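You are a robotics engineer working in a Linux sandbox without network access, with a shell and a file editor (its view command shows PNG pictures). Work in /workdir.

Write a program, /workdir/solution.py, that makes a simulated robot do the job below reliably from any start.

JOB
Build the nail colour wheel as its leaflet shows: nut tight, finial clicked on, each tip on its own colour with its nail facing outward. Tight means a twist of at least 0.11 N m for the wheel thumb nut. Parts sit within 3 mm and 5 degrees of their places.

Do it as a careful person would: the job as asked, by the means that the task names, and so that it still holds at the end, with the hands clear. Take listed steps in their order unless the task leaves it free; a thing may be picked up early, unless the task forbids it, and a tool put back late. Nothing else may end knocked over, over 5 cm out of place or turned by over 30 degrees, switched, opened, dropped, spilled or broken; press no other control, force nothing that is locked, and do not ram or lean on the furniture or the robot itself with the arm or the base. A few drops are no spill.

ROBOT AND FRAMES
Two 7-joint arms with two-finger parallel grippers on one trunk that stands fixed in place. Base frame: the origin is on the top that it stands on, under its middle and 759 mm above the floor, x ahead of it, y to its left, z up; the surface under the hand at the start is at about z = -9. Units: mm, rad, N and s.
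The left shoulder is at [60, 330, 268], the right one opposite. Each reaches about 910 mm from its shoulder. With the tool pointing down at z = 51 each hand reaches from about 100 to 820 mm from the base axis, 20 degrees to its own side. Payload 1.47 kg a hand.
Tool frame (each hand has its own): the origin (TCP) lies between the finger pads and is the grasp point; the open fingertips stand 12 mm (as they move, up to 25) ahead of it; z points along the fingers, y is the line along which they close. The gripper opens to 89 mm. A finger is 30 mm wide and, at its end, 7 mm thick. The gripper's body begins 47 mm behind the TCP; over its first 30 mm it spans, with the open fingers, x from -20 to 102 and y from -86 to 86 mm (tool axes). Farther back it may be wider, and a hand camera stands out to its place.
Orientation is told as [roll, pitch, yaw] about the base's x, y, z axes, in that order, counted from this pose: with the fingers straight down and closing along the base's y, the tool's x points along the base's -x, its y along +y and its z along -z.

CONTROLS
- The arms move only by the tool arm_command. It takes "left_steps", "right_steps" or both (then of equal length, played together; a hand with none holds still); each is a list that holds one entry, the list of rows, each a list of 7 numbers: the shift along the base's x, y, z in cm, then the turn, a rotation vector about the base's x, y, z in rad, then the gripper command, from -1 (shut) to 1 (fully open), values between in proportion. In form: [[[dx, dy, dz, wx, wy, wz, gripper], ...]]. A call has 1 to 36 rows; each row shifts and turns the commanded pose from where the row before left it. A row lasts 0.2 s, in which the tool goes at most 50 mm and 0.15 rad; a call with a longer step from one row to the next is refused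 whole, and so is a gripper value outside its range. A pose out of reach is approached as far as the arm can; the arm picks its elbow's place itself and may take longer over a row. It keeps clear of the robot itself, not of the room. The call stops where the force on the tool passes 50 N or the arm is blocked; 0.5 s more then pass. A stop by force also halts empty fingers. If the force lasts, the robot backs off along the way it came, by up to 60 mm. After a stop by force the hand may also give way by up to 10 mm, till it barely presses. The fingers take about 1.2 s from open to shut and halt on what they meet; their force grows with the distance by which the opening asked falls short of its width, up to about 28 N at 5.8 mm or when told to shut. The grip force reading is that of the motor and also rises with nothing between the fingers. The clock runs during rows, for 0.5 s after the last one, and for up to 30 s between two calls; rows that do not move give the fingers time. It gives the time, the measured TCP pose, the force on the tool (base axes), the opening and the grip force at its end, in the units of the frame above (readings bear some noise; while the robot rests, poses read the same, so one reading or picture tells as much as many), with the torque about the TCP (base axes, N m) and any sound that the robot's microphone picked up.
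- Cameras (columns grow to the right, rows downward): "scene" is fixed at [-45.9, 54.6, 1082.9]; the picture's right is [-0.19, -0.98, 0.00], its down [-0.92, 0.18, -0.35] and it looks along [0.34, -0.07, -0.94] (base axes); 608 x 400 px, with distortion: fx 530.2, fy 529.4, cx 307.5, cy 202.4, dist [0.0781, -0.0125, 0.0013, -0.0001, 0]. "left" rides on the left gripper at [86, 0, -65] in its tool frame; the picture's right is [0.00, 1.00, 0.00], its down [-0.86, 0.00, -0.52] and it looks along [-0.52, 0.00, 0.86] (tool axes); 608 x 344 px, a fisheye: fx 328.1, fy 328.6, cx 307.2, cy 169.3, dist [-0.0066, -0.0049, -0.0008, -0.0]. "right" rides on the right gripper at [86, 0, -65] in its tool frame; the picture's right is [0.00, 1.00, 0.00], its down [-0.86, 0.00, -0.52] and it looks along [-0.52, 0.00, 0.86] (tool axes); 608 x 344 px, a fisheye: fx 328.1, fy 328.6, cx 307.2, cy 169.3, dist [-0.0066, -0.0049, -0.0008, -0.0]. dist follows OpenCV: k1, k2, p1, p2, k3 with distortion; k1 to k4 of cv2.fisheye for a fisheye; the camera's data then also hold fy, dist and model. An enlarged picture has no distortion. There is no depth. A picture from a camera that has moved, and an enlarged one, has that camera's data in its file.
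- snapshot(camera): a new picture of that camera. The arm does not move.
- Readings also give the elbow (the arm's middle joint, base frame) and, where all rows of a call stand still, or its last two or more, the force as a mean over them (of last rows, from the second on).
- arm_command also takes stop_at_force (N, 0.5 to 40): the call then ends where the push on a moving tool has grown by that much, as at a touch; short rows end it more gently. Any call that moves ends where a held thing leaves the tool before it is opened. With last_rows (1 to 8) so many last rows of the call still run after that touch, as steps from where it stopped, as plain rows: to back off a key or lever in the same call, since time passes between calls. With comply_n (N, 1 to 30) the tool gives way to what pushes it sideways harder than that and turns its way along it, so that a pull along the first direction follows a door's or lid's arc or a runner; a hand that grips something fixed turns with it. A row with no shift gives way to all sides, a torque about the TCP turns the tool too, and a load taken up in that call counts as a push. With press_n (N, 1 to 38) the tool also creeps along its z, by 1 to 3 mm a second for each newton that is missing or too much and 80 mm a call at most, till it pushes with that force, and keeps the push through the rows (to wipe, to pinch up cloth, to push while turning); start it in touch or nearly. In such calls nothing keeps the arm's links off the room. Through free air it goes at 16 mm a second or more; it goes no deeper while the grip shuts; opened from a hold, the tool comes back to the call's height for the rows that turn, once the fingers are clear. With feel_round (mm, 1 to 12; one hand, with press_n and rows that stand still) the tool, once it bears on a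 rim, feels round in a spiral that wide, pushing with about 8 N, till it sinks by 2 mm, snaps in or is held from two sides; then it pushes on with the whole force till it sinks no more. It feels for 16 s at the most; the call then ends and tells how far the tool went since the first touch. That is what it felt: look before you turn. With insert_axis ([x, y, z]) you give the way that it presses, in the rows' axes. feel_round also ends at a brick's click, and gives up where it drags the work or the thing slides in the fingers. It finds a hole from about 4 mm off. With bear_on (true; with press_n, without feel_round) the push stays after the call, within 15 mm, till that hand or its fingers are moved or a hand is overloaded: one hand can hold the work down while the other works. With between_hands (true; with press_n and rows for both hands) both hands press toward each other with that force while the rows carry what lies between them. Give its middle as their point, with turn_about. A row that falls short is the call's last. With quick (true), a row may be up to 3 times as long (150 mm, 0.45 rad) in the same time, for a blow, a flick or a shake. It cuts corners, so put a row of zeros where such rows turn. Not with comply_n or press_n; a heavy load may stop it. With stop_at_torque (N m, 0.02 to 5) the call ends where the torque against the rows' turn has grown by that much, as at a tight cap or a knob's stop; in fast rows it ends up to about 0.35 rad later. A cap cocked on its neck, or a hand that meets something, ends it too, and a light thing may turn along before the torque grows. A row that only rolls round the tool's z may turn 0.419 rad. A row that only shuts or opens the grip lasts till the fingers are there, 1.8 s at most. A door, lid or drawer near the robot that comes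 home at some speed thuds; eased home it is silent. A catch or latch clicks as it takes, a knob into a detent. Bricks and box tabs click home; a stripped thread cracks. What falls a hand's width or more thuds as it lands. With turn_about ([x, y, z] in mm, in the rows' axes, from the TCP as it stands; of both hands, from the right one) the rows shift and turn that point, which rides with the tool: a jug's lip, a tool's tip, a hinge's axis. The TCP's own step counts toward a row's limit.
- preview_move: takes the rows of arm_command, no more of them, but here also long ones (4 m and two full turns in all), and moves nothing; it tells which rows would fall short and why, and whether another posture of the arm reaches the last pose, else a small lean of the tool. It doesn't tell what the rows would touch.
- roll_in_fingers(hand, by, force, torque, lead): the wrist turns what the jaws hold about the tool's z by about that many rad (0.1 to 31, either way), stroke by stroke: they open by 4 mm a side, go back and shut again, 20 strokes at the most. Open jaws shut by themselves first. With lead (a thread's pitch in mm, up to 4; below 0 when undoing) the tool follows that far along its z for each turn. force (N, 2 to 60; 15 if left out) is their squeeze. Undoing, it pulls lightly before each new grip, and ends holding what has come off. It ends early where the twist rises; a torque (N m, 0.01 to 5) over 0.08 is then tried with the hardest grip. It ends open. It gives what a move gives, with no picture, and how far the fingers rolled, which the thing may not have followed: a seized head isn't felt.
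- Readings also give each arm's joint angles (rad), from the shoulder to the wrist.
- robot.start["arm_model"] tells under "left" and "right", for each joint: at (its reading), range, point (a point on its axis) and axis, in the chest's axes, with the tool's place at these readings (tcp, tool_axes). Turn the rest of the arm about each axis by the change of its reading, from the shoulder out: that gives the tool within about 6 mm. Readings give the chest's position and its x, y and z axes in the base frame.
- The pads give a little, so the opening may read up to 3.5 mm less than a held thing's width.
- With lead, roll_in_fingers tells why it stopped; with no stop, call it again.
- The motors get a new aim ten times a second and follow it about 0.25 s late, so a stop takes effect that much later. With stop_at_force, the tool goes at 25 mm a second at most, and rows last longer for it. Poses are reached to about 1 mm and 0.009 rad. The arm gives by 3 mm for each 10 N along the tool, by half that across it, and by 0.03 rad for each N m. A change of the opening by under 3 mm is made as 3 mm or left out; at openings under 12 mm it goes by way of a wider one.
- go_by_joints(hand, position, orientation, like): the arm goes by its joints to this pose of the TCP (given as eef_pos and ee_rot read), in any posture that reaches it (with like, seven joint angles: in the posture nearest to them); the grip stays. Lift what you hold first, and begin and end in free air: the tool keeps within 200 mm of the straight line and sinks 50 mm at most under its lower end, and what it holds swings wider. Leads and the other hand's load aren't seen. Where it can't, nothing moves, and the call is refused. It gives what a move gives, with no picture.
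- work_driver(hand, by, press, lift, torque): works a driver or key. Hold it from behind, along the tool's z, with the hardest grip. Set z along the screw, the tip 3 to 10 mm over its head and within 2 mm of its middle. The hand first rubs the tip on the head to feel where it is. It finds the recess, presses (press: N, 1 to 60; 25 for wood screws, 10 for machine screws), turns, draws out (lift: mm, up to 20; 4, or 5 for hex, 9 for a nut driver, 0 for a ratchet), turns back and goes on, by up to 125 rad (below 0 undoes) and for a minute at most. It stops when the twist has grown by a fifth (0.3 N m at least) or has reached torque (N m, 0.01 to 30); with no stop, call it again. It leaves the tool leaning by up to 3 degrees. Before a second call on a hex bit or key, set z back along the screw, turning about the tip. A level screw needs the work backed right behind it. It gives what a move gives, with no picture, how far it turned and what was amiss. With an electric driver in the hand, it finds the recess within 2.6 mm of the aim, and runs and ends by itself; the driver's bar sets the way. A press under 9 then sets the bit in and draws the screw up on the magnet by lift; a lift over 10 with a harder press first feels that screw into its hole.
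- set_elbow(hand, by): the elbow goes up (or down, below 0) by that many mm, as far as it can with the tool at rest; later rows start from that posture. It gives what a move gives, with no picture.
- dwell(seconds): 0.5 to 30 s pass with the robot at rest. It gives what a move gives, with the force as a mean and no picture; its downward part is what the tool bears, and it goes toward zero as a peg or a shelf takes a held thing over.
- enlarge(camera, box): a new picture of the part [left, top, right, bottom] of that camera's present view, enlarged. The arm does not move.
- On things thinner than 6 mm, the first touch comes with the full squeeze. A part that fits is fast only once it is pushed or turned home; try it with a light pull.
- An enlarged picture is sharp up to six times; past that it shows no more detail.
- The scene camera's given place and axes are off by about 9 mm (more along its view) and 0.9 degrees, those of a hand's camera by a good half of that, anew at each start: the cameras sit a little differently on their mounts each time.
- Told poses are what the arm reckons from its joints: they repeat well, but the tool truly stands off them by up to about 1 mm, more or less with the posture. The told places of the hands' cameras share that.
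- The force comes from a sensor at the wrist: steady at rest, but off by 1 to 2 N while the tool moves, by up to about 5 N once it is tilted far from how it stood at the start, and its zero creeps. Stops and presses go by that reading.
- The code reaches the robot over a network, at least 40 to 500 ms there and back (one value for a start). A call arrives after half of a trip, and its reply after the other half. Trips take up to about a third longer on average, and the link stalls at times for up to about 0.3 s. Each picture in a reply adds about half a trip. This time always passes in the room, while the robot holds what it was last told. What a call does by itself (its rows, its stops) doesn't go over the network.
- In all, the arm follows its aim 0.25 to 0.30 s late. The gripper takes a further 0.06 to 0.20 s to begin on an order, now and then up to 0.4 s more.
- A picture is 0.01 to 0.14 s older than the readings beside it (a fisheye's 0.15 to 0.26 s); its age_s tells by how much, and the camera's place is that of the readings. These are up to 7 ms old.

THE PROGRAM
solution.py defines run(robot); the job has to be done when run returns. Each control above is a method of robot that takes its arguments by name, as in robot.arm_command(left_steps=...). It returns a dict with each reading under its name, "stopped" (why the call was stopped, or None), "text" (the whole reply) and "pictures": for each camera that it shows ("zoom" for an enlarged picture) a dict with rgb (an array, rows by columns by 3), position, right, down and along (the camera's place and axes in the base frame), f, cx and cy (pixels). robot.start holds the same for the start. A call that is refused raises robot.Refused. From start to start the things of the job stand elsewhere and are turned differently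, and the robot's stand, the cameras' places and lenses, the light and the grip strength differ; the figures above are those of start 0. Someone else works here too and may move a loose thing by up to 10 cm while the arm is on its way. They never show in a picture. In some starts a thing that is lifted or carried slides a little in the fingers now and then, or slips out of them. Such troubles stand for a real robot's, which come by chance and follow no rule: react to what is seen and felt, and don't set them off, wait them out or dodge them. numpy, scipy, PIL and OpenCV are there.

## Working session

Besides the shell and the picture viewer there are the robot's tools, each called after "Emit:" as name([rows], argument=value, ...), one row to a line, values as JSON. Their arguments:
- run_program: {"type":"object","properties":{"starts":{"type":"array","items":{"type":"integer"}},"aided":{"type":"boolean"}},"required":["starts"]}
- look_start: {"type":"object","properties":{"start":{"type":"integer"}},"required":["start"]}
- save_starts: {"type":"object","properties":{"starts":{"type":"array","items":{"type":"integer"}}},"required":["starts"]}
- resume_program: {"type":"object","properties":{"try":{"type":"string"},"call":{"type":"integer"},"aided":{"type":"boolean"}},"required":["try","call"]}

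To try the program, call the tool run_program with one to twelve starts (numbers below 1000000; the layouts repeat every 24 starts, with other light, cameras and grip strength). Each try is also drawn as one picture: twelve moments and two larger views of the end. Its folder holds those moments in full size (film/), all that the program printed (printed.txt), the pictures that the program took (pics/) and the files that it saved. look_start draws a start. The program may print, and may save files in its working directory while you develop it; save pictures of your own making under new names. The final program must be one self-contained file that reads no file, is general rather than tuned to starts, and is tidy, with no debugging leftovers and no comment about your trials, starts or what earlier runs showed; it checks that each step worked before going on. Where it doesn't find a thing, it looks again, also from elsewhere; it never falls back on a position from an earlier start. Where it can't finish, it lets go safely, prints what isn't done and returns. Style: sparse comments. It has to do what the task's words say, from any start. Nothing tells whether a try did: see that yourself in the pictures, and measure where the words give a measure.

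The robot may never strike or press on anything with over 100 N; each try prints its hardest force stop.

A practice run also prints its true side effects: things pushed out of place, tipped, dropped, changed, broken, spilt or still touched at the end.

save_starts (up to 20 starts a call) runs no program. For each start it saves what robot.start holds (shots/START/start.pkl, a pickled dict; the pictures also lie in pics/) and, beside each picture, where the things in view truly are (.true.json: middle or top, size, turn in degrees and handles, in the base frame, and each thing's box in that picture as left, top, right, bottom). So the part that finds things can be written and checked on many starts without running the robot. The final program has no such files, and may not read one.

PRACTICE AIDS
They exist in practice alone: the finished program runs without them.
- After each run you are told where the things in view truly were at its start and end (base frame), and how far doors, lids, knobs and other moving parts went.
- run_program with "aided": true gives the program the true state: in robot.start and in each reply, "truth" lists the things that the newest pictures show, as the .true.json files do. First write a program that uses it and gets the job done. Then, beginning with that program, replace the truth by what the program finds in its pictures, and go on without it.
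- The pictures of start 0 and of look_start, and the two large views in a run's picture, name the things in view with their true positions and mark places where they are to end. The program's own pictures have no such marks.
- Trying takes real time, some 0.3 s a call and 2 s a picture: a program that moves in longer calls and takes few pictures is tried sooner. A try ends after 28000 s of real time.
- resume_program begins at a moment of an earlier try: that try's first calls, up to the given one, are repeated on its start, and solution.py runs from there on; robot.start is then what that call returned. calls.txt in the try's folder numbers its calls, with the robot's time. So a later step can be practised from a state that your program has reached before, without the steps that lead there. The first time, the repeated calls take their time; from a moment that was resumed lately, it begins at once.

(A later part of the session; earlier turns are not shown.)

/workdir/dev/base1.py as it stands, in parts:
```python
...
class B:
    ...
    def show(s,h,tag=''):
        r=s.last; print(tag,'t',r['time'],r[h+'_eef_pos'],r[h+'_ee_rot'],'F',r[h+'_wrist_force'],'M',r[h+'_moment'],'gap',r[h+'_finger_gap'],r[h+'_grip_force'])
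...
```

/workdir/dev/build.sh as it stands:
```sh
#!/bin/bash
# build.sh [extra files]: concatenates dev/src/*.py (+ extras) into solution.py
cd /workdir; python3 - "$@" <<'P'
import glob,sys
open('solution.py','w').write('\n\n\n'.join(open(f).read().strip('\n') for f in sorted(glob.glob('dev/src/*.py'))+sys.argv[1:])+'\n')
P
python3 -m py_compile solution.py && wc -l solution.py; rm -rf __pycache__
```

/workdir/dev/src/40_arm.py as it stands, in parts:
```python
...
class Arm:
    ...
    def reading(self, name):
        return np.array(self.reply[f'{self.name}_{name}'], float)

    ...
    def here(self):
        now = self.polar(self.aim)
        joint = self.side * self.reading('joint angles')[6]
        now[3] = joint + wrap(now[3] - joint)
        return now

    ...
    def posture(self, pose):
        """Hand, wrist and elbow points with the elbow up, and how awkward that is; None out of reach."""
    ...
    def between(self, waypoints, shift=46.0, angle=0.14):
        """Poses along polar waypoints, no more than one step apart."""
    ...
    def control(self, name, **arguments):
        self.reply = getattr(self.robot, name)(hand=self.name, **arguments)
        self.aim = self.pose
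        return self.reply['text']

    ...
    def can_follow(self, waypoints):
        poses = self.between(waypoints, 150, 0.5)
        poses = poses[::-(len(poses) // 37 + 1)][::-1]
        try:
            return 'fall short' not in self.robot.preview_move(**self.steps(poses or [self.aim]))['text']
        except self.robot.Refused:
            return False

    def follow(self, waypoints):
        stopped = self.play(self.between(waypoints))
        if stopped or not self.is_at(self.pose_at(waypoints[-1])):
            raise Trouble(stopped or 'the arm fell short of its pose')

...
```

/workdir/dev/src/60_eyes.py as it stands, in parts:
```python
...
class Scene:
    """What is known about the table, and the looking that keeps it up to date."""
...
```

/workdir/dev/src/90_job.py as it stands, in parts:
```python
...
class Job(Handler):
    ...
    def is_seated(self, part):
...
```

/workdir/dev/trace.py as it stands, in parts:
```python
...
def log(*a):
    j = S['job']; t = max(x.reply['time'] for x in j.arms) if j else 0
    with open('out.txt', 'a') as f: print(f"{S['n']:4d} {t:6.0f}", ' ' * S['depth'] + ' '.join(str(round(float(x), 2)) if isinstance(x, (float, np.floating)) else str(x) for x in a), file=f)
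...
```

```bash
cd /workdir; mkdir -p dev/keep; cp -r dev/src dev/keep/v1; grep -v "is_workable True\|is_seated.*False$\|shift_part\| add " runs/019_start39/out.txt | sed 's/\[ */[/g; s/  */ /g' | cut -c1-250 | sed -n '1,105p'; tail -1 runs/019_start39/out.txt
```

```text
 0 0 survey 
 72 80 hunt 
 81 119 examine r [643. -573. 20.] -> brown[642.5 -573.8 21.7]t0 0.57 err[1.5 -0.8 0.7] yaw0.3 T0
 90 130 examine r [786. -495. 21.] -> orange[786. -495.7 21.7]t0 0.51 err[1. 0.3 0.7] yaw-0.7 T0
 99 139 examine r [687. -404. 29.] -> green[686.5 -404.5 29.5]t0 0.61 err[1.5 0.5 0.5] yaw0.1 T0
 108 148 examine r [596. -403. 29.] -> purple[595.9 -403.8 29.1]t0 0.62 err[0.9 0.2 0.1] yaw0.4 T0
 117 158 examine r [525. -396. 29.] -> red[525. -396.2 28.8]t0 0.63 err[1. 0.8 -0.2] yaw0.6 T0
 126 167 examine r [485. -373. 20.] -> collar[484.6 -372.4 19.1]t0 0.29 err[0.6 0.6 0.1] T0
 135 177 examine r [769. -354. 29.] -> blue[769. -354.6 30.3]t0 0.63 err[1. 0.4 1.3] yaw0.7 T0
 144 187 examine r [532. -354. 30.] -> teal[531.7 -353.8 29. ]t0 0.61 err[0.7 0.2 0. ] yaw-0.3 T0
 153 197 examine r [678. -301. 29.] -> yellow[677.3 -301.7 29.3]t0 0.64 err[0.3 0.3 0.3] yaw-0.1 T0
 162 207 examine r [493. -298. 30.] -> black[493.2 -298.6 29. ]t0 0.68 err[0.2 0.4 -0. ] yaw-0.3 T0
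 171 215 examine r [601. -280. 17.] -> finial[601. -280.9 17.3]t79 0.63 err[1. 0.1 1.3] T79
 180 226 examine r [302. -161. 13.] -> nut[302.5 -159.1 12.6]t0 0.68 err[0.5 0.9 0.6] T0
 189 238 examine r [646. -387. 30.] -> pink[646.2 -387.7 30.2]t0 0.62 err[1.2 0.3 1.2] yaw0.7 T0
 189 238 seek 
 189 238 stand_foot 
 198 249 examine r [356. -260. 51.] foot -> foot[356.2 -260.5 51.4]t0 0.59 err[1.2 0.5 0.4] T0
 198 249 choose_site r [370.8 -237.4 4.8] table -3.17 clutter 220
 207 260 examine r [302. -159. 13.] nut -> nut[302.8 -160.1 12.6]t0 0.68 err[0.8 -0.1 0.6] T0
 208 260 is_workable r nut[302.8 -160.1 12.6]t0 True 1.79
 215 276 pick r nut[302.8 -160.1 12.6]t0 0.68 [0.4 0.5 -0. ] polar [0.61, 298.39, 33.04, -0.53, -0.13, 0.0] bite 11.46 gap 24.8 q [2.2 1.1 -1.6 2.6 1.3 1.3 -0.4]
 218 280 set_down [331.4 -115.5 4.8] [0.65, 348.06, 63.31, -1.18, -0.13, -0.0]
 219 280 * arm_ stop_=5 [0.8 -1.4 5.5] F [-0.6 0. -0.2] right joints allow a turn about the tool's z of: [0.349, -3.84]
 220 282 * arm_ stop_=3.5 [1.5 -1.1 0.1] F [-0.3 -0.1 0.3] right joints allow a turn about the tool's z of: [0.349, -3.84] | stopped in row 7 (right hand): the force on the tool changed by as much as was asked; the commanded pose now lies on the row'
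 231 294 examine r [333. -117. 12.] nut -> nut[333.1 -115.7 12.4]t0 0.69 err[1.1 0.3 0.4] T0
 232 294 is_workable r foot[356.2 -260.5 51.4]t0 True 0.26
 239 307 pick r foot[356.2 -260.5 51.4]t0 0.51 [-0.9 -0.5 -0. ] polar [0.23, 304.18, 81.49, -1.37, -0.0, -0.0] bite 14.0 gap 7.5 q [2.1 1. -1.8 2.7 1.1 1.1 0.6]
 239 307 haul_foot r
 241 310 set_down [370.8 -237.4 4.8] [0.29, 324.14, 88.05, -1.44, -0.0, 0.0]
 242 310 * arm_ stop_=5 [-0.1 0.7 5.8] F [-0.5 -0.3 -12.9] right joints allow a turn about the tool's z of: [0.873, -4.189]
 243 311 * arm_ stop_=3.5 [-1.3 0.9 -0.5] F [-0.3 -0.3 -12.7] right joints allow a turn about the tool's z of: [1.047, -4.189] | stopped in row 7 (right hand): the force on the tool changed by as much as was asked; the commanded pose now lies on the 
 245 317 stand_foot 
 254 325 examine r [369. -237. 51.] foot -> foot[370.4 -236.9 51.4]t0 0.58 err[0.4 0.1 0.4] T0
 254 325 choose_site r [370.6 -236.9 4.4] table -3.17 clutter 220
 254 325 measure_stack r 7
 275 348 fit_stack 7 True 0.6 [-0.1 0.6 -0.5] [-0. -0. -1.7] tilt 0.24 [-0.5 0.5 0.5 2. 1.3 1.1]
 284 356 examine r [485. -372. 19.] collar -> collar[484.7 -372.6 19.5]t0 0.74 err[0.7 0.4 0.5] T0
 285 356 is_workable r collar[484.7 -372.6 19.5]t0 True 0.48
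 292 371 pick r collar[484.7 -372.6 19.5]t0 0.69 [-0.1 0. -0. ] polar [-0.1, 426.79, 46.73, -0.28, 0.0, -0.0] bite 12.0 gap 24.1 q [1.2 0.8 -1.4 2.3 1.1 1. -0.5]
 296 374 check_hold r 0.61 0.61 d [-0.8 0.1 0.3] [-0.2 0.1 -0. ] gap 24.1 err[0.2 -0.2 0.5] T1
 297 374 fit_stack 1 True 0.57 [-0.7 -0.3 -0. ] [0. -0. -2.9] tilt 0.24
 298 374 aim_at_seat r post 0.49 [0.3 -0. -0. ]
 299 374 * arm_ stop_=5 [1. 0.1 79.9] F [-0.2 -0.1 -0.3] right joints allow a turn about the tool's z of: [1.047, -3.142]
 300 377 * arm_ stop_=6 [1.1 0.3 51.3] F [-0.7 0.1 0.7] right joints allow a turn about the tool's z of: [1.222, -3.316] | stopped in row 17 (right hand): the force on the tool changed by as much as was asked; the commanded pose now lies on the row's
 301 381 * arm_ press=9 feel_=3 [-2.4 -0.4 51.3] F [0.6 -0.2 -0.4] right joints allow a turn about the tool's z of: [0.873, -3.316] | the right tool went since the first touch: [-3.6, -0.7, -0.2] | stopped in row 3 (right hand): it sank and bears aga
 302 387 * arm_ press=9 feel_=3 [0.6 1.1 51.1] F [-0.2 -0.2 -0.1] right joints allow a turn about the tool's z of: [1.047, -3.316] | the right tool went since the first touch: [2.8, 1.8, -0.1] | stopped in row 3 (right hand): it sank and bears again,
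 303 394 * arm_ press=9 feel_=3 [-2.3 0.3 51.1] F [1.9 -0.8 -0.7] right joints allow a turn about the tool's z of: [0.873, -3.316] | the right tool went since the first touch: [-3.0, -0.9, 0.2] | stopped in row 3 (right hand): it sank and bears again
 303 399 !! Trouble the collar did not go on in ['mount'] ([0.29, 323.41, 112.9, -0.39, 0.03, -0.0], array([2.2, 1. , -1.9, 2.7, 1. , 1.1, -0.4]))
 303 399 mount r q [2.2 1. -1.9 2.7 1. 1.1 -0.4]
 303 399 recover 
 305 402 put_aside r
 307 405 set_down [534.3 -225.7 4.9] [0.21, 486.41, 76.75, -1.26, 0.0, 0.0]
 308 405 * arm_ stop_=5 [-1. 0.5 5.1] F [-0.5 -0.1 -0.3] right joints allow a turn about the tool's z of: [2.618, -4.189]
 309 407 * arm_ stop_=3.5 [-0.8 0.5 -1.1] F [-0.3 -0.2 0.3] right joints allow a turn about the tool's z of: [2.618, -4.189] | stopped in row 7 (right hand): the force on the tool changed by as much as was asked; the commanded pose now lies on the ro
 320 421 examine r [533. -225. 19.] collar -> collar[533.6 -224.8 19.4]t0 0.74 err[0.6 0.2 0.4] T0
 321 421 is_workable r collar[533.6 -224.8 19.4]t0 True 0.49
 328 437 pick r collar[533.6 -224.8 19.4]t0 0.66 [-0. -0.3 0. ] polar [0.22, 485.13, 46.56, -1.22, 0.0, -0.0] bite 12.0 gap 24.1 q [1.4 1. -1.4 2.1 1.2 1.1 0.5]
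 332 441 check_hold r 0.68 0.68 d [0.2 -0.2 -0.3] [-0. 0.3 0. ] gap 24.1 err[0.2 0.5 0.7] T1
 333 441 fit_stack 1 True 0.55 [0.5 0.5 -0. ] [0. -0. -1.1] tilt 0.24
 334 441 aim_at_seat r post 0.5 [0.2 -0.2 -0. ]
 335 441 * arm_ stop_=5 [-0.8 0.1 79.4] F [-0.2 0. 0.1] right joints allow a turn about the tool's z of: [1.222, -3.316]
 336 443 * arm_ stop_=6 [0.3 -0.2 51.3] F [-0.4 0. -0.3] right joints allow a turn about the tool's z of: [1.396, -3.316] | stopped in row 16 (right hand): the force on the tool changed by as much as was asked; the commanded pose now lies on the row'
 337 447 * arm_ press=9 feel_=3 [-1.3 -0.8 0.6] F [0.1 0.4 0.4] right joints allow a turn about the tool's z of: [2.094, -3.142] | the right tool went since the first touch: [-1.3, -0.8, -0.2] | stopped in row 3 (right hand): it sank and bears again,
 339 462 mount r q [2.2 0.9 -1.8 2.7 1. 1. -0.3]
 348 471 examine r [369. -237. 35.] collar -> collar[369.7 -236.7 35.7]t0 0.67 err[0.7 0.3 0.7] T0
 348 471 is_seated collar[369.7 -236.7 35.7]t0 True [-0.4 -0.7 0.8] 0.24
 357 483 examine r [161. -126. 16.] wheel -> wheel[160.9 -127.2 15.8]t0 0.75 err[0.9 0.8 0.8] T0
 358 483 is_workable r wheel[160.9 -127.2 15.8]t0 True 1.23
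 365 496 pick r wheel[160.9 -127.2 15.8]t0 0.72 [0.7 0.2 0. ] polar [1.11, 232.5, 39.18, -0.06, -0.35, 0.0] bite 10.12 gap 30.8 q [2.8 1.4 -1.6 2.7 1.2 1.7 -0.9]
 372 502 check_hold r 0.6 0.6 d [-0.2 0. 0.4] [-0. -0.1 0.1] gap 30.8 err[0.4 0.6 0.1] T0
 372 502 aim_at_seat r
 373 502 * arm_ stop_=5 [-0. 0.1 50. ] F [0. 0. -0.9] right joints allow a turn about the tool's z of: [4.363, -2.793]
 374 504 * arm_ stop_=6 [0.2 -0. 21.6] F [-0.3 0.2 0.4] right joints allow a turn about the tool's z of: [4.363, -3.665] | stopped in row 17 (right hand): the force on the tool changed by as much as was asked; the commanded pose now lies on the row's
 375 508 * arm_ press=9 feel_=3 [-0.3 -0.5 0.4] F [-0.3 -0.1 1. ] right joints allow a turn about the tool's z of: [4.363, -2.793] | the right tool went since the first touch: [-0.5, -0.6, -20.9] | stopped in row 3 (right hand): it sank and bears aga
 377 516 mount r q [1.8 0.9 -1.7 2.3 0.7 1.4 -0.9]
 386 526 examine r [370. -236. 61.] wheel -> wheel[370.2 -236.7 62.2]t0 0.77 err[1.2 0.3 11.2] T0
 386 526 is_seated wheel[370.2 -236.7 62.2]t0 True [0.3 -0.5 1.4] 0.05
 386 526 measure_stack r 7
 407 549 fit_stack 7 True 0.78 [-0.5 0.2 -0.1] [0.1 0.1 0. ] tilt 0.23 [0.1 0.1 0.2 -1.2 0.4 -0.8]
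 416 558 examine r [333. -116. 12.] nut -> nut[332.7 -115.7 12.4]t0 0.72 err[0.7 0.3 0.4] T0
 417 558 is_workable r nut[332.7 -115.7 12.4]t0 True 3.18
 424 574 pick r nut[332.7 -115.7 12.4]t0 0.65 [0.1 0. 0. ] polar [0.67, 346.83, 33.0, 0.7, 0.0, 0.0] bite 11.5 gap 24.8 q [2.3 0.9 -1.5 2.6 1.2 1. -1.5]
 428 580 check_hold r 0.64 0.64 d [-0.8 0.2 0.5] [0. -0.6 0.1] gap 24.8 err[-0.5 -0.1 0.4] T0
 429 580 fit_stack 1 True 0.76 [0. -0.1 -0. ] [-0. -0. 0.1] tilt 0.23
 430 580 aim_at_seat r post 0.51 [-0.2 -0.6 -0. ]
 431 580 * arm_ stop_=5 [0.1 -0.2 27.9] F [-0.8 0.1 0.3] right joints allow a turn about the tool's z of: [0.0, -3.491]
 432 582 * arm_ stop_=6 [0. 0.3 24.2] F [-0.6 0.2 0. ] right joints allow a turn about the tool's z of: [0.0, -3.491] | stopped in row 5 (right hand): the force on the tool changed by as much as was asked; the commanded pose now lies on the row's lin
 433 584 * arm_ press=9 feel_=3 [-1.1 -0.1 4.9] F [7.1 4.8 8.8] right joints allow a turn about the tool's z of: [0.175, -3.491] | the right tool went since the first touch: [-0.5, -0.5, -0.8]
 435 606 mount r q [2.1 1.1 -2. 2.6 1. 1.3 -0.1]
 444 614 examine r [369. -237. 86.] nut -> nut[369.8 -237.2 87.2]t0 0.62 err[0.8 -0.2 1.2] T0
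 444 614 is_seated nut[369.8 -237.2 87.2]t0 True [-0.1 -0.6 6.6] 0.23
 444 614 tighten r
 449 623 * roll [368.5 -237.4 106. ] F [-0.6 0. 0.2] fingers rolled: 9.774 | strokes: 7
 450 687 * roll [368.7 -236.3 103.2] F [-0.5 0. 0. ] fingers rolled: 16.581 | strokes: 6
 451 757 * roll [368.1 -236.5 99.8] F [-0.6 -0.1 -0.4] fingers rolled: 11.118 | strokes: 6 | stopped: the twist at the wrist rose to the torque asked for
 461 829 examine r [370. -237. 87.] nut -> nut[368.2 -235.4 80.9]t0 0.62 err[0.2 0.6 0.9] T0
 470 840 examine r [601. -281. 17.] finial -> finial[596.4 -279.9 16.7]t77 0.63 err[0.4 0.1 0.7] T77
 471 840 is_workable r finial[596.4 -279.9 16.7]t77 True 6.78
 478 857 pick r finial[596.4 -279.9 16.7]t77 0.62 [-0.4 0.2 -0. ] polar [0.12, 540.81, 36.63, -1.99, 0.56, -0.15] bite 4.54 gap 25.6 q [1.3 1.4 -1.4 1.7 0.9 1.2 1.6]
 482 869 set_down [585.6 -269.9 6.6] [0.15, 522.04, 72.44, 1.95, -0.59, -0.0]
 483 869 * arm_ stop_=5 [-0.2 0.4 5.1] F [-0.5 -0.4 -0.3] right joints allow a turn about the tool's z of: [5.411, -1.92]
 484 871 * arm_ stop_=3.5 [-0. 0.4 -0. ] F [-0.6 -0.1 0.2] right joints allow a turn about the tool's z of: [5.411, -1.92] | stopped in row 7 (right hand): the force on the tool changed by as much as was asked; the commanded pose now lies on the row'
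 496 886 examine r [587. -272. 23.] finial -> finial[585.3 -270.4 20.6]t0 0.49 err[0.3 -0.4 0.6] T0
 505 896 examine r [585. -270. 21.] finial -> finial[585.3 -270.2 20.6]t0 0.5 err[0.3 -0.2 0.6] T0
 938   1499 real 2509.64
```

View /workdir/runs/019_start39/film.png

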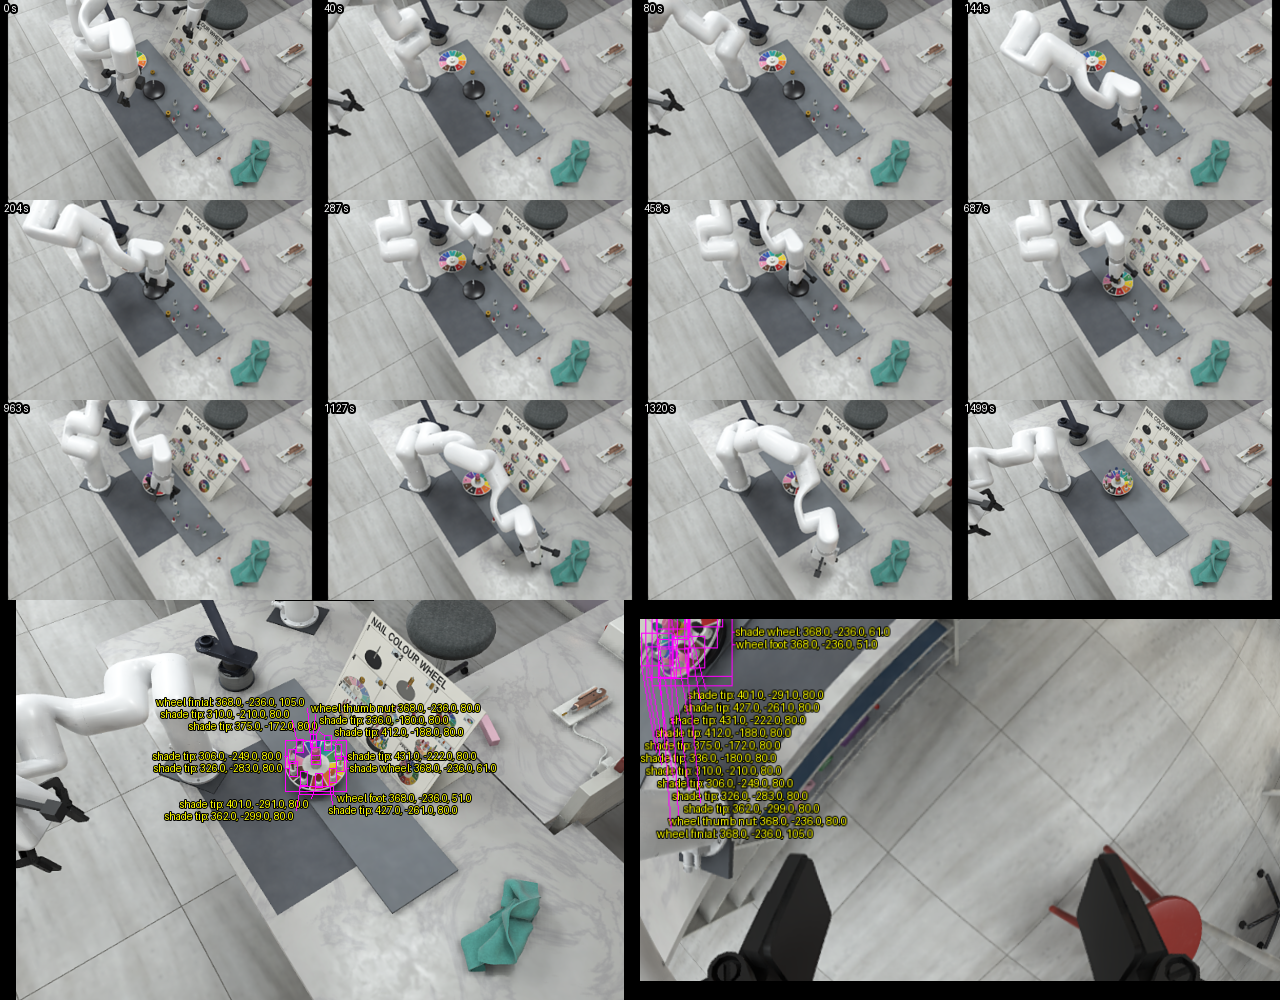

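```bash
cd /workdir && cat > dev/show.sh <<'E'
#!/bin/bash
# show.sh RUNDIR FROM TO [grep pattern]: compact log
awk -v a=$2 -v b=$3 '$1>=a && $1<=b' /workdir/runs/$1/out.txt | grep -v "is_workable.*True\|is_seated.*False$" | grep -E "${4:-.}" | sed -E 's/\[ */[/g; s/ *\]/]/g; s/  */ /g; s/(right|left) joints allow[^]]*\] ?\|? ?//; s/stopped in row [0-9]+ \((right|left) hand\): //; s/the force on the tool changed.*/TOUCH/; s/the (right|left) tool went since the first touch:/went/; s/\.([] ])/\1/g; s/arm_ //' | cut -c1-${W:-230}
E
chmod +x dev/show.sh; dev/show.sh 019_start39 506 600; echo; dev/show.sh 019_start39 600 999 "is_seated|stop_=6|press"; echo; dev/show.sh 019_start45 0 999 '!!|stop_=6|press|roll' ; echo;  dev/show.sh 019_start33 0 1999 '!!|stop_=6|press|roll'
```

```text
 513 911 pick r finial[585.3 -270.2 20.6]t0 0.46 [-0.3 0.3 -0] polar [0.11, 528.66, 41.71, -1.45, 0.0, -0.0] bite 9.5 gap 25.6 q [1.2 1.1 -1.3 1.9 1.2 1.2 0.7]
 517 915 check_hold r 0.66 0.66 d [-0.9 -0 0.8] [0 0.8 -0] gap 25.6 err[-0.1 1.2 -0.8] T0
 518 915 fit_stack 1 True 0.76 [-1.4 1 0] [-0 0 -3.8] tilt 0.23
 519 915 aim_at_seat r post 0.76 [-0.4 0 0]
 520 915 * stop_=5 [0.4 -0.4 10.4] F [-0.4 -0.1 -0.1] 
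 521 918 * stop_=6 [0.8 -0.2 8.5] F [-0.6 0 0.1] TOUCH
 522 919 * press=9 feel_=3 [-0.2 0.6 0.6] F [-0.8 -0.4 1.2] went [-0.9, 0.5, -7.8] | it sank and bears again, or is held from two sides; the commanded pose is now the measured one
 524 926 mount r q [2.1 1.1 -2 2.6 1 1.4 0.6]
 533 935 examine r [367 -235 106] finial -> finial[368.6 -235.5 106.1]t0 0.65 err[0.6 0.5 0.1] T0
 533 935 is_seated finial[368.6 -235.5 106.1]t0 True [0.4 0 1] 0.23
 533 935 click r
 538 943 * press=20 [368.9 -236.5 145.9] F [-6.3 0 19] 
 539 946 * press=30 [368.8 -236.1 144.9] F [-9.8 -2.2 31] heard: snap
 549 960 examine r [369 -236 106] finial -> finial[368.5 -235.4 105.3]t0 0.63 err[0.5 0.6 0.3] T0
 549 960 add teal
 549 960 shift_part teal[531.7 -353.8 29]t0
 558 969 examine r [532 -354 29] tip -> teal[531.2 -353.9 29.6]t0 0.61 err[0.2 0.1 0.6] yaw0.2 T0
 566 982 pick r teal[531.2 -353.9 29.6]t0 0.52 [0.1 -0.1 -0] polar [-0.05, 471.76, 37.63, 1.43, 0.0, 0.0] bite 10.0 gap 17.9 q [0.8 0.5 -0.9 2.2 0.6 0.7 -1.9]
 570 988 check_hold r 0.57 0.57 d [-1.1 -0.1 0.6] [0 0.7 0.1] gap 17.9 err[-0.2 0.5 -0.5] yaw0.9 T0
 571 988 fit_stack 1 True 0.72 [0.4 0.1 0] [-0 0 0] tilt 0.23
 571 988 aim_at_seat r
 572 988 * stop_=5 [-0.6 0.2 14.9] F [-0.6 0 -0.3] 
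 573 992 * stop_=6 [0 0.6 -1.9] F [-0.5 0.2 0.6] 
 575 998 mount r q [2.2 0.9 -1.9 2.5 0.9 1.2 0.7]
 584 1006 examine r [377 -171 79] tip -> teal[377.3 -172.6 80.8]t0 0.67 err[0.3 0.4 0.8] yaw-0.3 T0
 584 1006 is_seated teal[377.3 -172.6 80.8]t0 True [-0.5 -0.8 -0.1] [0.2 0 -1.3]
 584 1006 add green
 584 1006 shift_part green[686.5 -404.5 29.5]t0
 593 1016 examine r [687 -405 30] tip -> green[685.5 -404.5 28.8]t0 0.65 err[0.5 0.5 -0.2] yaw-0.2 T0

 608 1042 * stop_=6 [-1.3 1 -1.7] F [-0.6 -0.1 -0.1] 
 619 1055 is_seated green[412.4 -187.6 81]t0 True [1 1.6 -0.1] [0.1 0.2 -0.2]
 643 1087 * stop_=6 [-0.9 1.3 -2.4] F [-1.9 -0.2 0.9] 
 654 1102 is_seated yellow[431.3 -221.9 80.6]t0 True [-0.5 0.9 -0.6] [0 0.2 1.3]
 678 1138 * stop_=6 [-0.5 0.8 -2.5] F [0.4 -0.2 0.8] 
 689 1152 is_seated orange[426.2 -261 80.7]t0 True [-0.8 -0.3 -0.4] [-0.1 0.2 -0.6]
 713 1182 * stop_=6 [0.2 1.2 8.1] F [-0.4 0.6 1.9] TOUCH
 714 1184 * press=9 feel_=3 [-0.8 -2 -3.1] F [-0.3 0.3 2.1] went [-0.8, -2.9, -10.7] | it sank and bears again, or is held from two sides; the commanded pose is now the measured one
 725 1201 is_seated red[400.3 -291.2 80.5]t0 True [0.5 -0.8 -0.5] [-0.2 0.1 1.5]
 749 1236 * stop_=6 [0 -0.2 -1.9] F [-0.5 -1.4 2.6] 
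 760 1251 is_seated black[360.8 -298.2 80.3]t0 False [-0.4 -0.3 -0.5] [-0.2 -0.1 4.8]
 760 1251 is_seated black[360.8 -298.2 80.3]t0 False [-0.4 -0.3 -0.5] [-0.2 -0.1 4.8]
 784 1279 * stop_=6 [-0.2 -0.6 -2.5] F [-1.1 -0.8 4] 
 795 1294 is_seated black[361.2 -298 80.5]t0 True [-0.6 0.9 -0.4] [-0.2 -0 1.7]
 819 1328 * stop_=6 [-0.5 -1.1 -2.3] F [-1.7 -0.6 4.5] 
 830 1342 is_seated brown[326.5 -282.9 80.4]t0 True [-0 1.4 -0.2] [-0.1 -0.2 0.7]
 854 1376 * stop_=6 [-0 -0.8 -1.9] F [-0.7 -0.1 1.6] TOUCH
 865 1393 is_seated pink[306.8 -249.4 80.3]t0 True [-0.7 0.8 -0.3] [-0 -0.2 -2.3]
 889 1426 * stop_=6 [-0 0.3 -2.2] F [0.1 0.2 2.2] 
 900 1442 is_seated purple[310.5 -210.5 80.5]t0 True [-1 0.2 -0.1] [0 -0.2 0.5]
 924 1475 * stop_=6 [-0.2 -0.4 -2.3] F [-0.2 -0.3 1.7] TOUCH
 935 1492 is_seated blue[336.6 -180.2 80.8]t0 True [-0.5 -0.6 0] [0.2 -0.1 -0.1]

 267 403 * stop_=6 [-0 -1.1 51.2] F [-0.5 0.6 0.9] TOUCH
 268 407 * press=9 feel_=3 [-0.6 -0.3 0.1] F [-0.4 1 1.1] went [-1.1, 1.0, -51.2] | it sank and bears again, or is held from two sides; the commanded pose is now the measured one
 305 471 * stop_=6 [0.1 -0.2 21.7] F [-0.6 0.4 1] TOUCH
 306 476 * press=9 feel_=3 [-0.3 -0.2 0.7] F [-0.7 0.8 0.8] went [-0.5, -0.2, -21.0] | it sank and bears again, or is held from two sides; the commanded pose is now the measured one
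 363 557 * stop_=6 [0.5 0.3 25.2] F [-0.9 0.2 1.2] TOUCH
 364 559 * press=9 feel_=3 [-1.5 -0 5.9] F [0.5 0.3 1.1] went [-2.5, -0.1, -19.5] | it sank and bears again, or is held from two sides; the commanded pose is now the measured one
 380 591 * roll [386.8 -226.5 99.3] F [-0.2 0.3 0.4] fingers rolled: 18.5 | strokes: 7
 381 657 * roll [386.8 -227.5 97.1] F [-0.2 0.5 0.2] fingers rolled: 16.406 | strokes: 6
 382 718 * roll [386.6 -227.6 96] F [-0.6 0.7 0.4] fingers rolled: 2.321 | strokes: 3 | stopped: the twist at the wrist rose to the torque asked for
 452 847 * stop_=6 [-0.5 -0.2 8.4] F [-0.2 1 0.8] TOUCH
 453 849 * press=9 feel_=3 [-0.8 0 0.7] F [-1 1 2.7] went [-0.9, 0.0, -7.7] | it sank and bears again, or is held from two sides; the commanded pose is now the measured one
 469 876 * press=20 [386.8 -227.6 141.6] F [-6.5 -0.7 21.3] heard: snap
 503 935 * stop_=6 [0.1 -0 -1.7] F [-1.3 1 4.1] 
 538 987 * stop_=6 [-0 0.8 7.3] F [-0.5 1 0.4] TOUCH
 539 989 * press=9 feel_=3 [-1.8 0.3 -2.5] F [-0.2 1.2 1.7] went [-1.7, -0.8, -0.2] | it sank and bears again, or is held from two sides; the commanded pose is now the measured one
 574 1058 * stop_=6 [-1 0.4 -3.2] F [-0.3 1.3 3.9] 
 609 1115 * stop_=6 [-1.5 0.3 -3.7] F [-0.4 0.9 1.4] TOUCH
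 644 1169 * stop_=6 [0.5 -0.1 7.1] F [-1.1 1 0.8] TOUCH
 645 1171 * press=9 feel_=3 [0.1 -0.5 -3.4] F [-0.6 1.3 2] went [-0.4, 0.1, -9.2] | it sank and bears again, or is held from two sides; the commanded pose is now the measured one
 680 1224 * stop_=6 [0.3 0.2 5.5] F [-0.7 1.5 0.3] TOUCH
 681 1227 * press=9 feel_=3 [0.4 -0.7 -4.4] F [-0.4 0.5 8] went [-0.1, -1.1, -0.5]
 708 1287 !! Trouble the fingers met something on their way to the tip in ['pick'] ([-0.35, 546.77, 31.56, 0.96, 0.0, -0.0], array([1.8, -1.1, -1.9, 1.8, -1.2, 1.2, -0.3]))
 726 1316 !! Trouble the fingers met something on their way to the tip in ['pick'] ([-0.35, 546.67, 31.37, 0.91, 0.0, -0.0], array([1.8, -1.1, -1.9, 1.8, -1.2, 1.2, -0.2]))
 741 1340 !! Trouble the arm fell short of its pose in ['pick', 'travel', 'follow'] ([-0.35, 543.95, 86.7, 0.97, -0.0, 0.01], array([1.7, -1 , -1.8, 1.8, -1.1, 1.3, -0.3]))
 766 1379 * stop_=6 [0.4 0.2 -1.7] F [-0.8 1.4 0.9] 
 801 1437 * stop_=6 [0.1 0 -2.3] F [-2.6 4.6 3.4] 
 836 1490 * stop_=6 [0.6 -0.4 -2.3] F [-1.6 1.4 4] 
 871 1546 * stop_=6 [0.6 -1.1 -1.9] F [-0.7 1.5 1.5] TOUCH

 284 387 * stop_=6 [0.8 0.4 51.6] F [-0.2 0.4 0] TOUCH
 285 391 * press=9 feel_=3 [0.5 -0.5 0.7] F [-0.3 1 1.2] went [-0.5, -0.7, -0.1] | it sank and bears again, or is held from two sides; the commanded pose is now the measured one
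 322 440 * stop_=6 [1.2 -0.2 1] F [-0.4 0.2 0.9] TOUCH
 379 508 * stop_=6 [-0.6 -0.4 6] F [-0.3 0.2 0.3] TOUCH
 395 530 * roll [382.1 281.8 108.4] F [-0.5 0.5 0] fingers rolled: 18.151 | strokes: 7
 396 594 * roll [381.6 281.8 105.5] F [-0.8 0.4 0] fingers rolled: 15.708 | strokes: 6
 397 656 * roll [381.8 281.8 106.4] F [-0.2 0.2 0] fingers rolled: 3.613 | strokes: 4 | stopped: the twist at the wrist rose to the torque asked for
 466 772 * stop_=6 [0.9 0.1 9.4] F [-0.4 0.6 0.6] TOUCH
 467 774 * press=9 feel_=3 [-0.7 -0.5 0.7] F [-0.4 0.8 1.5] went [-2.1, -0.5, -8.6] | it sank and bears again, or is held from two sides; the commanded pose is now the measured one
 483 799 * press=20 [382.8 282.8 149.6] F [-5.5 0.4 18.9] 
 484 802 * press=30 [383 283.2 148.8] F [-9.5 0.3 28.6] heard: snap
 602 986 * stop_=6 [0.3 -0 -2.3] F [0.2 0 0.2] 
 637 1036 * stop_=6 [0.5 0.2 -2.2] F [0.7 1.2 1.9] 
 672 1085 * stop_=6 [0.3 0.6 -2.4] F [0.9 0.7 1.3] 
 708 1128 !! Trouble the tip has moved in ['pick'] ([-1.11, 188.33, 88.16, 0.21, -0.39, -0.0], array([3 , 1 , -1.9, 2.8, 0.8, 1.5, -0.6]))
 748 1186 !! Trouble the tip was no longer in its place in ['shift_part', 'locate'] ([1.46, 476.45, 116.76, -1.59, 0.0, 0.0], array([2.4, 0.3, -1 , 2.2, 0.3, 0.8, 1.3]))
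 855 1334 * stop_=6 [0 -0.2 -2.4] F [-0.8 -0.1 1.8] 
 959 1468 * stop_=6 [-0.8 -0.1 -2.6] F [-3.3 1.1 3] 
1000 1524 * stop_=6 [0.2 -0.2 -1.9] F [-1 1.3 3.5] 
1069 1619 * stop_=6 [0.7 0.5 -2.2] F [0.8 -1.1 2.1] 
1104 1668 * stop_=6 [0.1 0.1 -2.2] F [0.5 -0.2 1.8] TOUCH
1139 1720 * stop_=6 [-0.3 -0.3 -1.9] F [-0.1 -0.5 2.2] 
1174 1766 * stop_=6 [-0.3 0 -1.9] F [1 0 1.3] 
```

```bash
cd /workdir && dev/show.sh 019_start33 684 960 | grep -v "stop_=5\|aim_at\|mount\|shift_part"; dev/show.sh 019_start33 961 2000 fit_stack;  dev/show.sh 019_start39 734 760; dev/show.sh 019_start33 72 240 "examine" | grep -v "yaw"; grep -h "row's" runs/019_start39/out.txt | head -1 | cut -c130-
```

```text
 693 1104 examine l [336 239 81] tip -> yellow[334.7 239.2 83.8]t0 0.62 err[-0.3 0.2 -0.2] yaw-0.0 T0
 693 1104 is_seated yellow[334.7 239.2 83.8]t0 True [0 -1.1 0.1] [-0 0.1 -3.7]
 693 1104 add orange
 703 1120 examine l [128 183 8] tip -> orange[127.8 182.2 8.1]t90 0.69 err[-0.2 0.2 -0.9] T90
 708 1128 !! Trouble the tip has moved in ['pick'] ([-1.11, 188.33, 88.16, 0.21, -0.39, -0.0], array([3 , 1 , -1.9, 2.8, 0.8, 1.5, -0.6]))
 708 1128 pick l orange[127.8 182.2 8.1]t90 0.04 [2.7 -2.8 -0] polar [-1.11, 188.33, 88.16, 0.21, -0.39, -0.0] bite 6.29 gap 28.4 q [3 1 -1.9 2.8 0.8 1.5 -0.6]
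 708 1128 recover 
 709 1129 add orange
 720 1145 examine l [128 182 8] tip -> 0.12 
 720 1145 seek [128 182 8]
 737 1166 hunt 
 748 1186 examine r [141 234 8] -> orange[141.1 233.6 7.9]t92 0.68 err[0.1 0.6 -1.1] T92
 748 1186 recover 
 749 1188 add orange
 762 1208 examine l [141 234 8] tip -> orange[140.8 233.5 8.8]t92 0.61 err[-0.2 0.5 -0.2] T92
 763 1208 is_workable l orange[140.8 233.5 8.8]t92 False 7.08
 764 1208 is_workable l orange[140.8 233.5 8.8]t92 False 7.23
 765 1208 is_workable l orange[140.8 233.5 8.8]t92 False 8.67
 766 1208 is_workable l orange[140.8 233.5 8.8]t92 False 8.7
 774 1226 * stop_=4 [148 214.4 30.9] F [0.8 -1 1] TOUCH
 776 1231 pick l orange[140.8 233.5 8.8]t92 0.66 [-0.1 -0.2 -0] polar [-0.92, 145.62, 31.84, 2.63, 0.63, -0.15] bite 4.89 gap 18.0 q [2.8 1.6 -1.5 2.7 1.1 1.8 1.8]
 779 1236 set_down [303.2 107.7 17.1] [-0.76, 327.48, 68.22, 1.29, 0.66, 0.01]
 781 1238 * stop_=3.5 [-0.4 -0.9 0.2] F [0.2 0.6 1.3] TOUCH
 793 1252 examine l [324 119 18] tip -> orange[324.3 118.4 16.6]t92 0.68 err[0.3 -0.6 -0.4] T92
 793 1252 add orange
 802 1261 examine l [324 118 17] tip -> orange[323.6 118.5 15.8]t92 0.66 err[-0.4 -0.5 -1.2] T92
 810 1274 pick l orange[323.6 118.5 15.8]t92 0.53 [0.2 -0.3 0] polar [-0.68, 337.5, 37.38, 1.2, -0.43, -0.0] bite 3.36 gap 17.6 q [1.9 0.7 -1.4 2.5 1.1 1.3 0.2]
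 813 1282 set_down [542.9 372.6 8.3] [0.16, 470.18, 55.72, -1.22, 1.18, -0.0]
 815 1284 * stop_=3.5 [-0.7 0.5 0.6] F [-0.7 2.5 -0.8] TOUCH
 827 1297 examine l [542 373 35] tip -> orange[541.6 373.7 31.9]t0 0.61 err[0.6 -0.3 -1.1] yaw0.4 T0
 827 1297 add orange
 836 1305 examine l [542 374 32] tip -> orange[541.4 373.7 32.3]t0 0.62 err[0.4 -0.3 -0.7] yaw0.4 T0
 844 1321 pick l orange[541.4 373.7 32.3]t0 0.6 [0.3 -0.3 -0] polar [0.09, 483.41, 40.35, 1.91, 0.0, -0.0] bite 10.0 gap 17.6 q [1 0.9 -1.2 2.1 1 1 1.2]
 848 1329 check_hold l 0.49 0.5 d [-1.7 0.3 0.8] [-0 1.7 0.4] gap 17.6 err[-0.4 0.8 -1.6] yaw-0.2 T0
 849 1329 fit_stack 1 True 0.73 [-9.6 1.7 0] [0 0 14.2] tilt 0.07
 852 1331 check_hold l 0.54 0.54 d [0.1 0 -0] [-0 -0.5 0.4] gap 17.6 err[-0.9 0.7 -1.6] yaw0.2 T2
 853 1331 fit_stack 1 True 0.72 [-0.2 -0.1 0] [0 0 -0] tilt 0.07
 855 1334 * stop_=6 [0 -0.2 -2.4] F [-0.8 -0.1 1.8] 
 866 1348 examine l [313 260 81] tip -> orange[314.1 260.3 83.2]t0 0.65 err[0.1 0.3 -0.8] yaw0.2 T0
 866 1348 is_seated orange[314.1 260.3 83.2]t0 True [-0.9 0.6 -0.5] [-0 0.1 0.3]
 866 1348 add red
 875 1360 examine l [87 5 9] tip -> red[87.3 5.3 8.6]t90 0.61 err[-0.7 -0.7 -0.4] T90
 882 1370 * stop_=4 [107.1 23.3 27.3] F [0.3 0.1 -1.8] TOUCH
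 884 1374 pick l red[87.3 5.3 8.6]t90 0.57 [0.1 -0.6 -0] polar [-1.42, 310.05, 28.2, -0.99, 0.91, -0.0] bite 6.36 gap 18.0 q [2.3 0.5 -1.3 2.8 1.6 1.3 -2.9]
 887 1382 set_down [533.8 344.1 17.1] [0.06, 466.91, 63.72, -1.11, 0.91, -0.0]
 889 1384 * stop_=3.5 [0.3 0.2 -0.4] F [-0.6 2.1 -0.6] TOUCH
 901 1396 examine l [546 323 17] tip -> red[545.3 323.6 16.5]t90 0.71 err[0.3 0.6 -0.5] T90
 901 1396 add red
 910 1405 examine l [545 324 17] tip -> red[545.3 323.6 16.7]t90 0.69 err[0.3 0.6 -0.3] T90
 918 1419 pick l red[545.3 323.6 16.7]t90 0.59 [-0.1 -0.2 -0] polar [-0.01, 484.48, 37.29, -1.06, -0.39, 0.0] bite 4.2 gap 18.0 q [1.2 1.1 -1.3 1.9 0.8 1.1 -1.5]
 921 1424 set_down [522.3 381.3 8.1] [0.19, 451.25, 55.51, -1.23, 1.18, 0.0]
 923 1426 * stop_=3.5 [-0.3 0.2 1] F [-0.9 2.4 -1.1] TOUCH
 935 1440 examine l [522 382 35] tip -> red[522 381.9 32.3]t0 0.65 err[-0 0.9 -0.7] yaw-0.5 T0
 935 1440 add red
 944 1448 examine l [522 382 32] tip -> red[521.7 381.5 32.6]t0 0.67 err[-0.3 0.5 -0.4] yaw-0.5 T0
 952 1460 pick l red[521.7 381.5 32.6]t0 0.58 [0.3 0.3 -0] polar [0.11, 464.6, 40.63, -1.39, 0.0, -0.0] bite 10.0 gap 18.0 q [1.1 0.9 -1.3 2.2 1.1 1 -2.1]
 956 1465 check_hold l 0.6 0.6 d [-1 0.2 1.3] [0 1.6 0.2] gap 18.0 err[-0.9 1.4 -1.7] yaw-0.2 T0
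 957 1465 fit_stack 1 True 0.7 [0.8 0.2 0] [0 -0 0.6] tilt 0.07
 959 1468 * stop_=6 [-0.8 -0.1 -2.6] F [-3.3 1.1 3] 
 998 1521 fit_stack 1 True 0.7 [0.2 -0 0] [0 0 0.6] tilt 0.07
1067 1616 fit_stack 1 True 0.7 [-0.6 0.2 0] [0 0 -0] tilt 0.07
1102 1665 fit_stack 1 True 0.69 [-0.1 -0 0] [0 0 -0.2] tilt 0.07
1137 1717 fit_stack 1 True 0.71 [0.1 0.1 0] [-0 0 -0.8] tilt 0.07
1172 1763 fit_stack 1 True 0.71 [0.1 -0.1 -0] [-0 -0 -0.5] tilt 0.07
 734 1211 examine r [493 -299 29] tip -> black[493.4 -299 29.6]t0 0.65 err[0.4 0 0.6] yaw-0.3 T0
 742 1227 pick r black[493.4 -299 29.6]t0 0.61 [0.1 -0.4 -0] polar [0.07, 434.5, 37.61, -0.7, 0.0, -0.0] bite 10.0 gap 17.9 q [1.4 1.1 -1.4 2.3 1.3 1.2 -0.1]
 746 1233 check_hold r 0.47 0.47 d [-1.1 -0.1 0.7] [0 4 1.1] gap 17.9 err[-1.7 -1 -0.7] yaw-0.7 T1
 747 1233 fit_stack 1 True 0.73 [0.1 0 0] [0 0 -1] tilt 0.23
 747 1233 aim_at_seat r
 748 1233 * stop_=5 [-0.9 0.9 14.2] F [-0.3 0 0.1] 
 749 1236 * stop_=6 [0 -0.2 -1.9] F [-0.5 -1.4 2.6] 
 751 1242 mount r q [2 1 -2 2.6 0.9 1.3 -1]
 760 1251 examine r [361 -299 79] tip -> black[360.8 -298.2 80.3]t0 0.71 err[0.8 -0.2 0.3] yaw0.0 T0
 760 1251 is_seated black[360.8 -298.2 80.3]t0 False [-0.4 -0.3 -0.5] [-0.2 -0.1 4.8]
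 760 1251 add black
 760 1251 is_seated black[360.8 -298.2 80.3]t0 False [-0.4 -0.3 -0.5] [-0.2 -0.1 4.8]
 760 1251 shift_part black[360.8 -298.2 80.3]t0
 99 136 examine l [87 6 9] -> red[86.7 5.3 8.8]t90 0.6 err[-1.3 -0.7 -0.2] T90
 138 194 examine r [127 183 9] -> orange[127.8 183 8.1]t90 0.64 err[-0.2 1 -0.9] T90
 147 207 examine r [236 285 9] -> teal[236.2 285.1 8.2]t90 0.67 err[0.2 0.1 -0.8] T90
 159 230 examine l [522 300 20] -> finial[521.8 300.1 19.5]t78 0.56 err[-0.2 0.1 -0.5] T79
 168 240 examine l [527 360 17] -> nut[527 362.1 15]t0 0.65 err[0 0.1 -0] T0
 186 259 examine l [464 462 7] -> collar[461.8 458.8 10.7]t90 0.17 err[0.8 -0.2 -0.3] T90
 204 280 examine l [382 282 54] foot -> foot[381.7 281 54.3]t0 0.59 err[-0.3 -0 -0.7] T0
 213 290 examine l [462 459 11] collar -> collar[461.8 458.7 11]t90 0.63 err[0.8 -0.3 -0] T90
 238 332 examine l [340 133 24] collar -> collar[340.1 133 22.7]t0 0.69 err[0.1 -0 -0.3] T0
] | stopped in row 7 (right hand): the force on the tool changed by as much as was asked; the commanded pose now lies on the row's line, as far along as the tool got
```

```bash
cd /workdir
cat > dev/exp_elbow.py <<'E'
def run(robot):
    import pickle
    sc = Scene(robot); arm = sc.arms[1]; L = []
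    s = arm.here(); arm.follow([s, np.array([*s[:2], 370, *s[3:]])])
    def note(k): L.append((k, arm.reply['time'], arm.here(), arm.reading('joint angles'), arm.reading('elbow'), arm.pose, arm.reply['text'][-150:]))
    arm.follow([arm.here(), np.array([-1.9, 430, 370, 0, 0, 0])]); note('start')
    for mode in (0, 1, 2):
        rs = np.random.RandomState(1)
        for i in range(16):
            while 1:
                p = np.array([-1.95 + rs.uniform(-.35, .35), rs.uniform(260, 640), rs.uniform(70, 180), rs.uniform(-2.3, 2.3), rs.choice([0, 0, .54, 1.0, -.5]), 0])
                if all(arm.posture(q) for q in arm.between([arm.here(), p])): break
            if mode == 2 and i % 4 == 0:
                arm.control('set_elbow', by=-120); note('down')
            if not arm.can_follow([arm.here(), p]): note('no'); continue
            try: arm.follow([arm.here(), p]); note('move')
            except Trouble as e: note('trouble')
            if mode == 1:
                try: arm.control('set_elbow', by=250); note('up')
                except robot.Refused as e: print(e); arm.control('set_elbow', by=100); note('up')
    pickle.dump((L, robot.start['arm_model']), open('elbow.pkl', 'wb'))
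E
dev/build.sh dev/exp_elbow.py
```

```text
1879 solution.py
```

Emit:
run_program(starts=[39], aided=true)

```text
start 39: the program ran to its end; ended at 191 s after 118 calls; force stops 0; side effects: none; picture: runs/020_start39/film.png
truly, at the start (base frame, mm): wheel foot middle [355.0, -261.0, 51.0], turned 43.0 degrees; wheel collar middle [484.0, -373.0, 19.0], turned -74.0 degrees; shade wheel middle [160.0, -128.0, 15.0], turned 63.0 degrees; shade tip middle [524.0, -397.0, 29.0], turned -36.0 degrees; shade tip middle [785.0, -496.0, 21.0], turned -176.0 degrees; shade tip middle [677.0, -302.0, 29.0], turned 123.0 degrees; shade tip middle [685.0, -405.0, 29.0], turned -114.0 degrees; shade tip middle [531.0, -354.0, 29.0], turned -52.0 degrees; shade tip middle [768.0, -355.0, 29.0], turned -89.0 degrees; shade tip middle [595.0, -404.0, 29.0], turned -32.0 degrees; shade tip middle [645.0, -388.0, 29.0], turned 49.0 degrees; shade tip middle [641.0, -573.0, 21.0], turned -116.0 degrees; shade tip middle [493.0, -299.0, 29.0], turned -62.0 degrees; wheel thumb nut middle [302.0, -160.0, 12.0], turned -33.0 degrees; wheel finial middle [600.0, -281.0, 16.0], turned -105.0 degrees; colour wheel leaflet middle [521.0, -21.0, 129.0], turned -32.0 degrees
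truly, at the end (base frame, mm): wheel foot middle [355.0, -261.0, 51.0], turned 43.0 degrees; wheel collar middle [484.0, -373.0, 19.0], turned -74.0 degrees; shade wheel middle [160.0, -128.0, 15.0], turned 63.0 degrees; shade tip middle [524.0, -397.0, 29.0], turned -36.0 degrees; shade tip middle [785.0, -496.0, 21.0], turned -176.0 degrees; shade tip middle [677.0, -302.0, 29.0], turned 123.0 degrees; shade tip middle [685.0, -405.0, 29.0], turned -114.0 degrees; shade tip middle [531.0, -354.0, 29.0], turned -52.0 degrees; shade tip middle [768.0, -355.0, 29.0], turned -89.0 degrees; shade tip middle [595.0, -404.0, 29.0], turned -32.0 degrees; shade tip middle [645.0, -388.0, 29.0], turned 49.0 degrees; shade tip middle [641.0, -573.0, 21.0], turned -116.0 degrees; shade tip middle [493.0, -299.0, 29.0], turned -62.0 degrees; wheel thumb nut middle [302.0, -160.0, 12.0], turned -33.0 degrees; wheel finial middle [600.0, -281.0, 16.0], turned -105.0 degrees; colour wheel leaflet middle [521.0, -21.0, 129.0], turned -32.0 degrees
```

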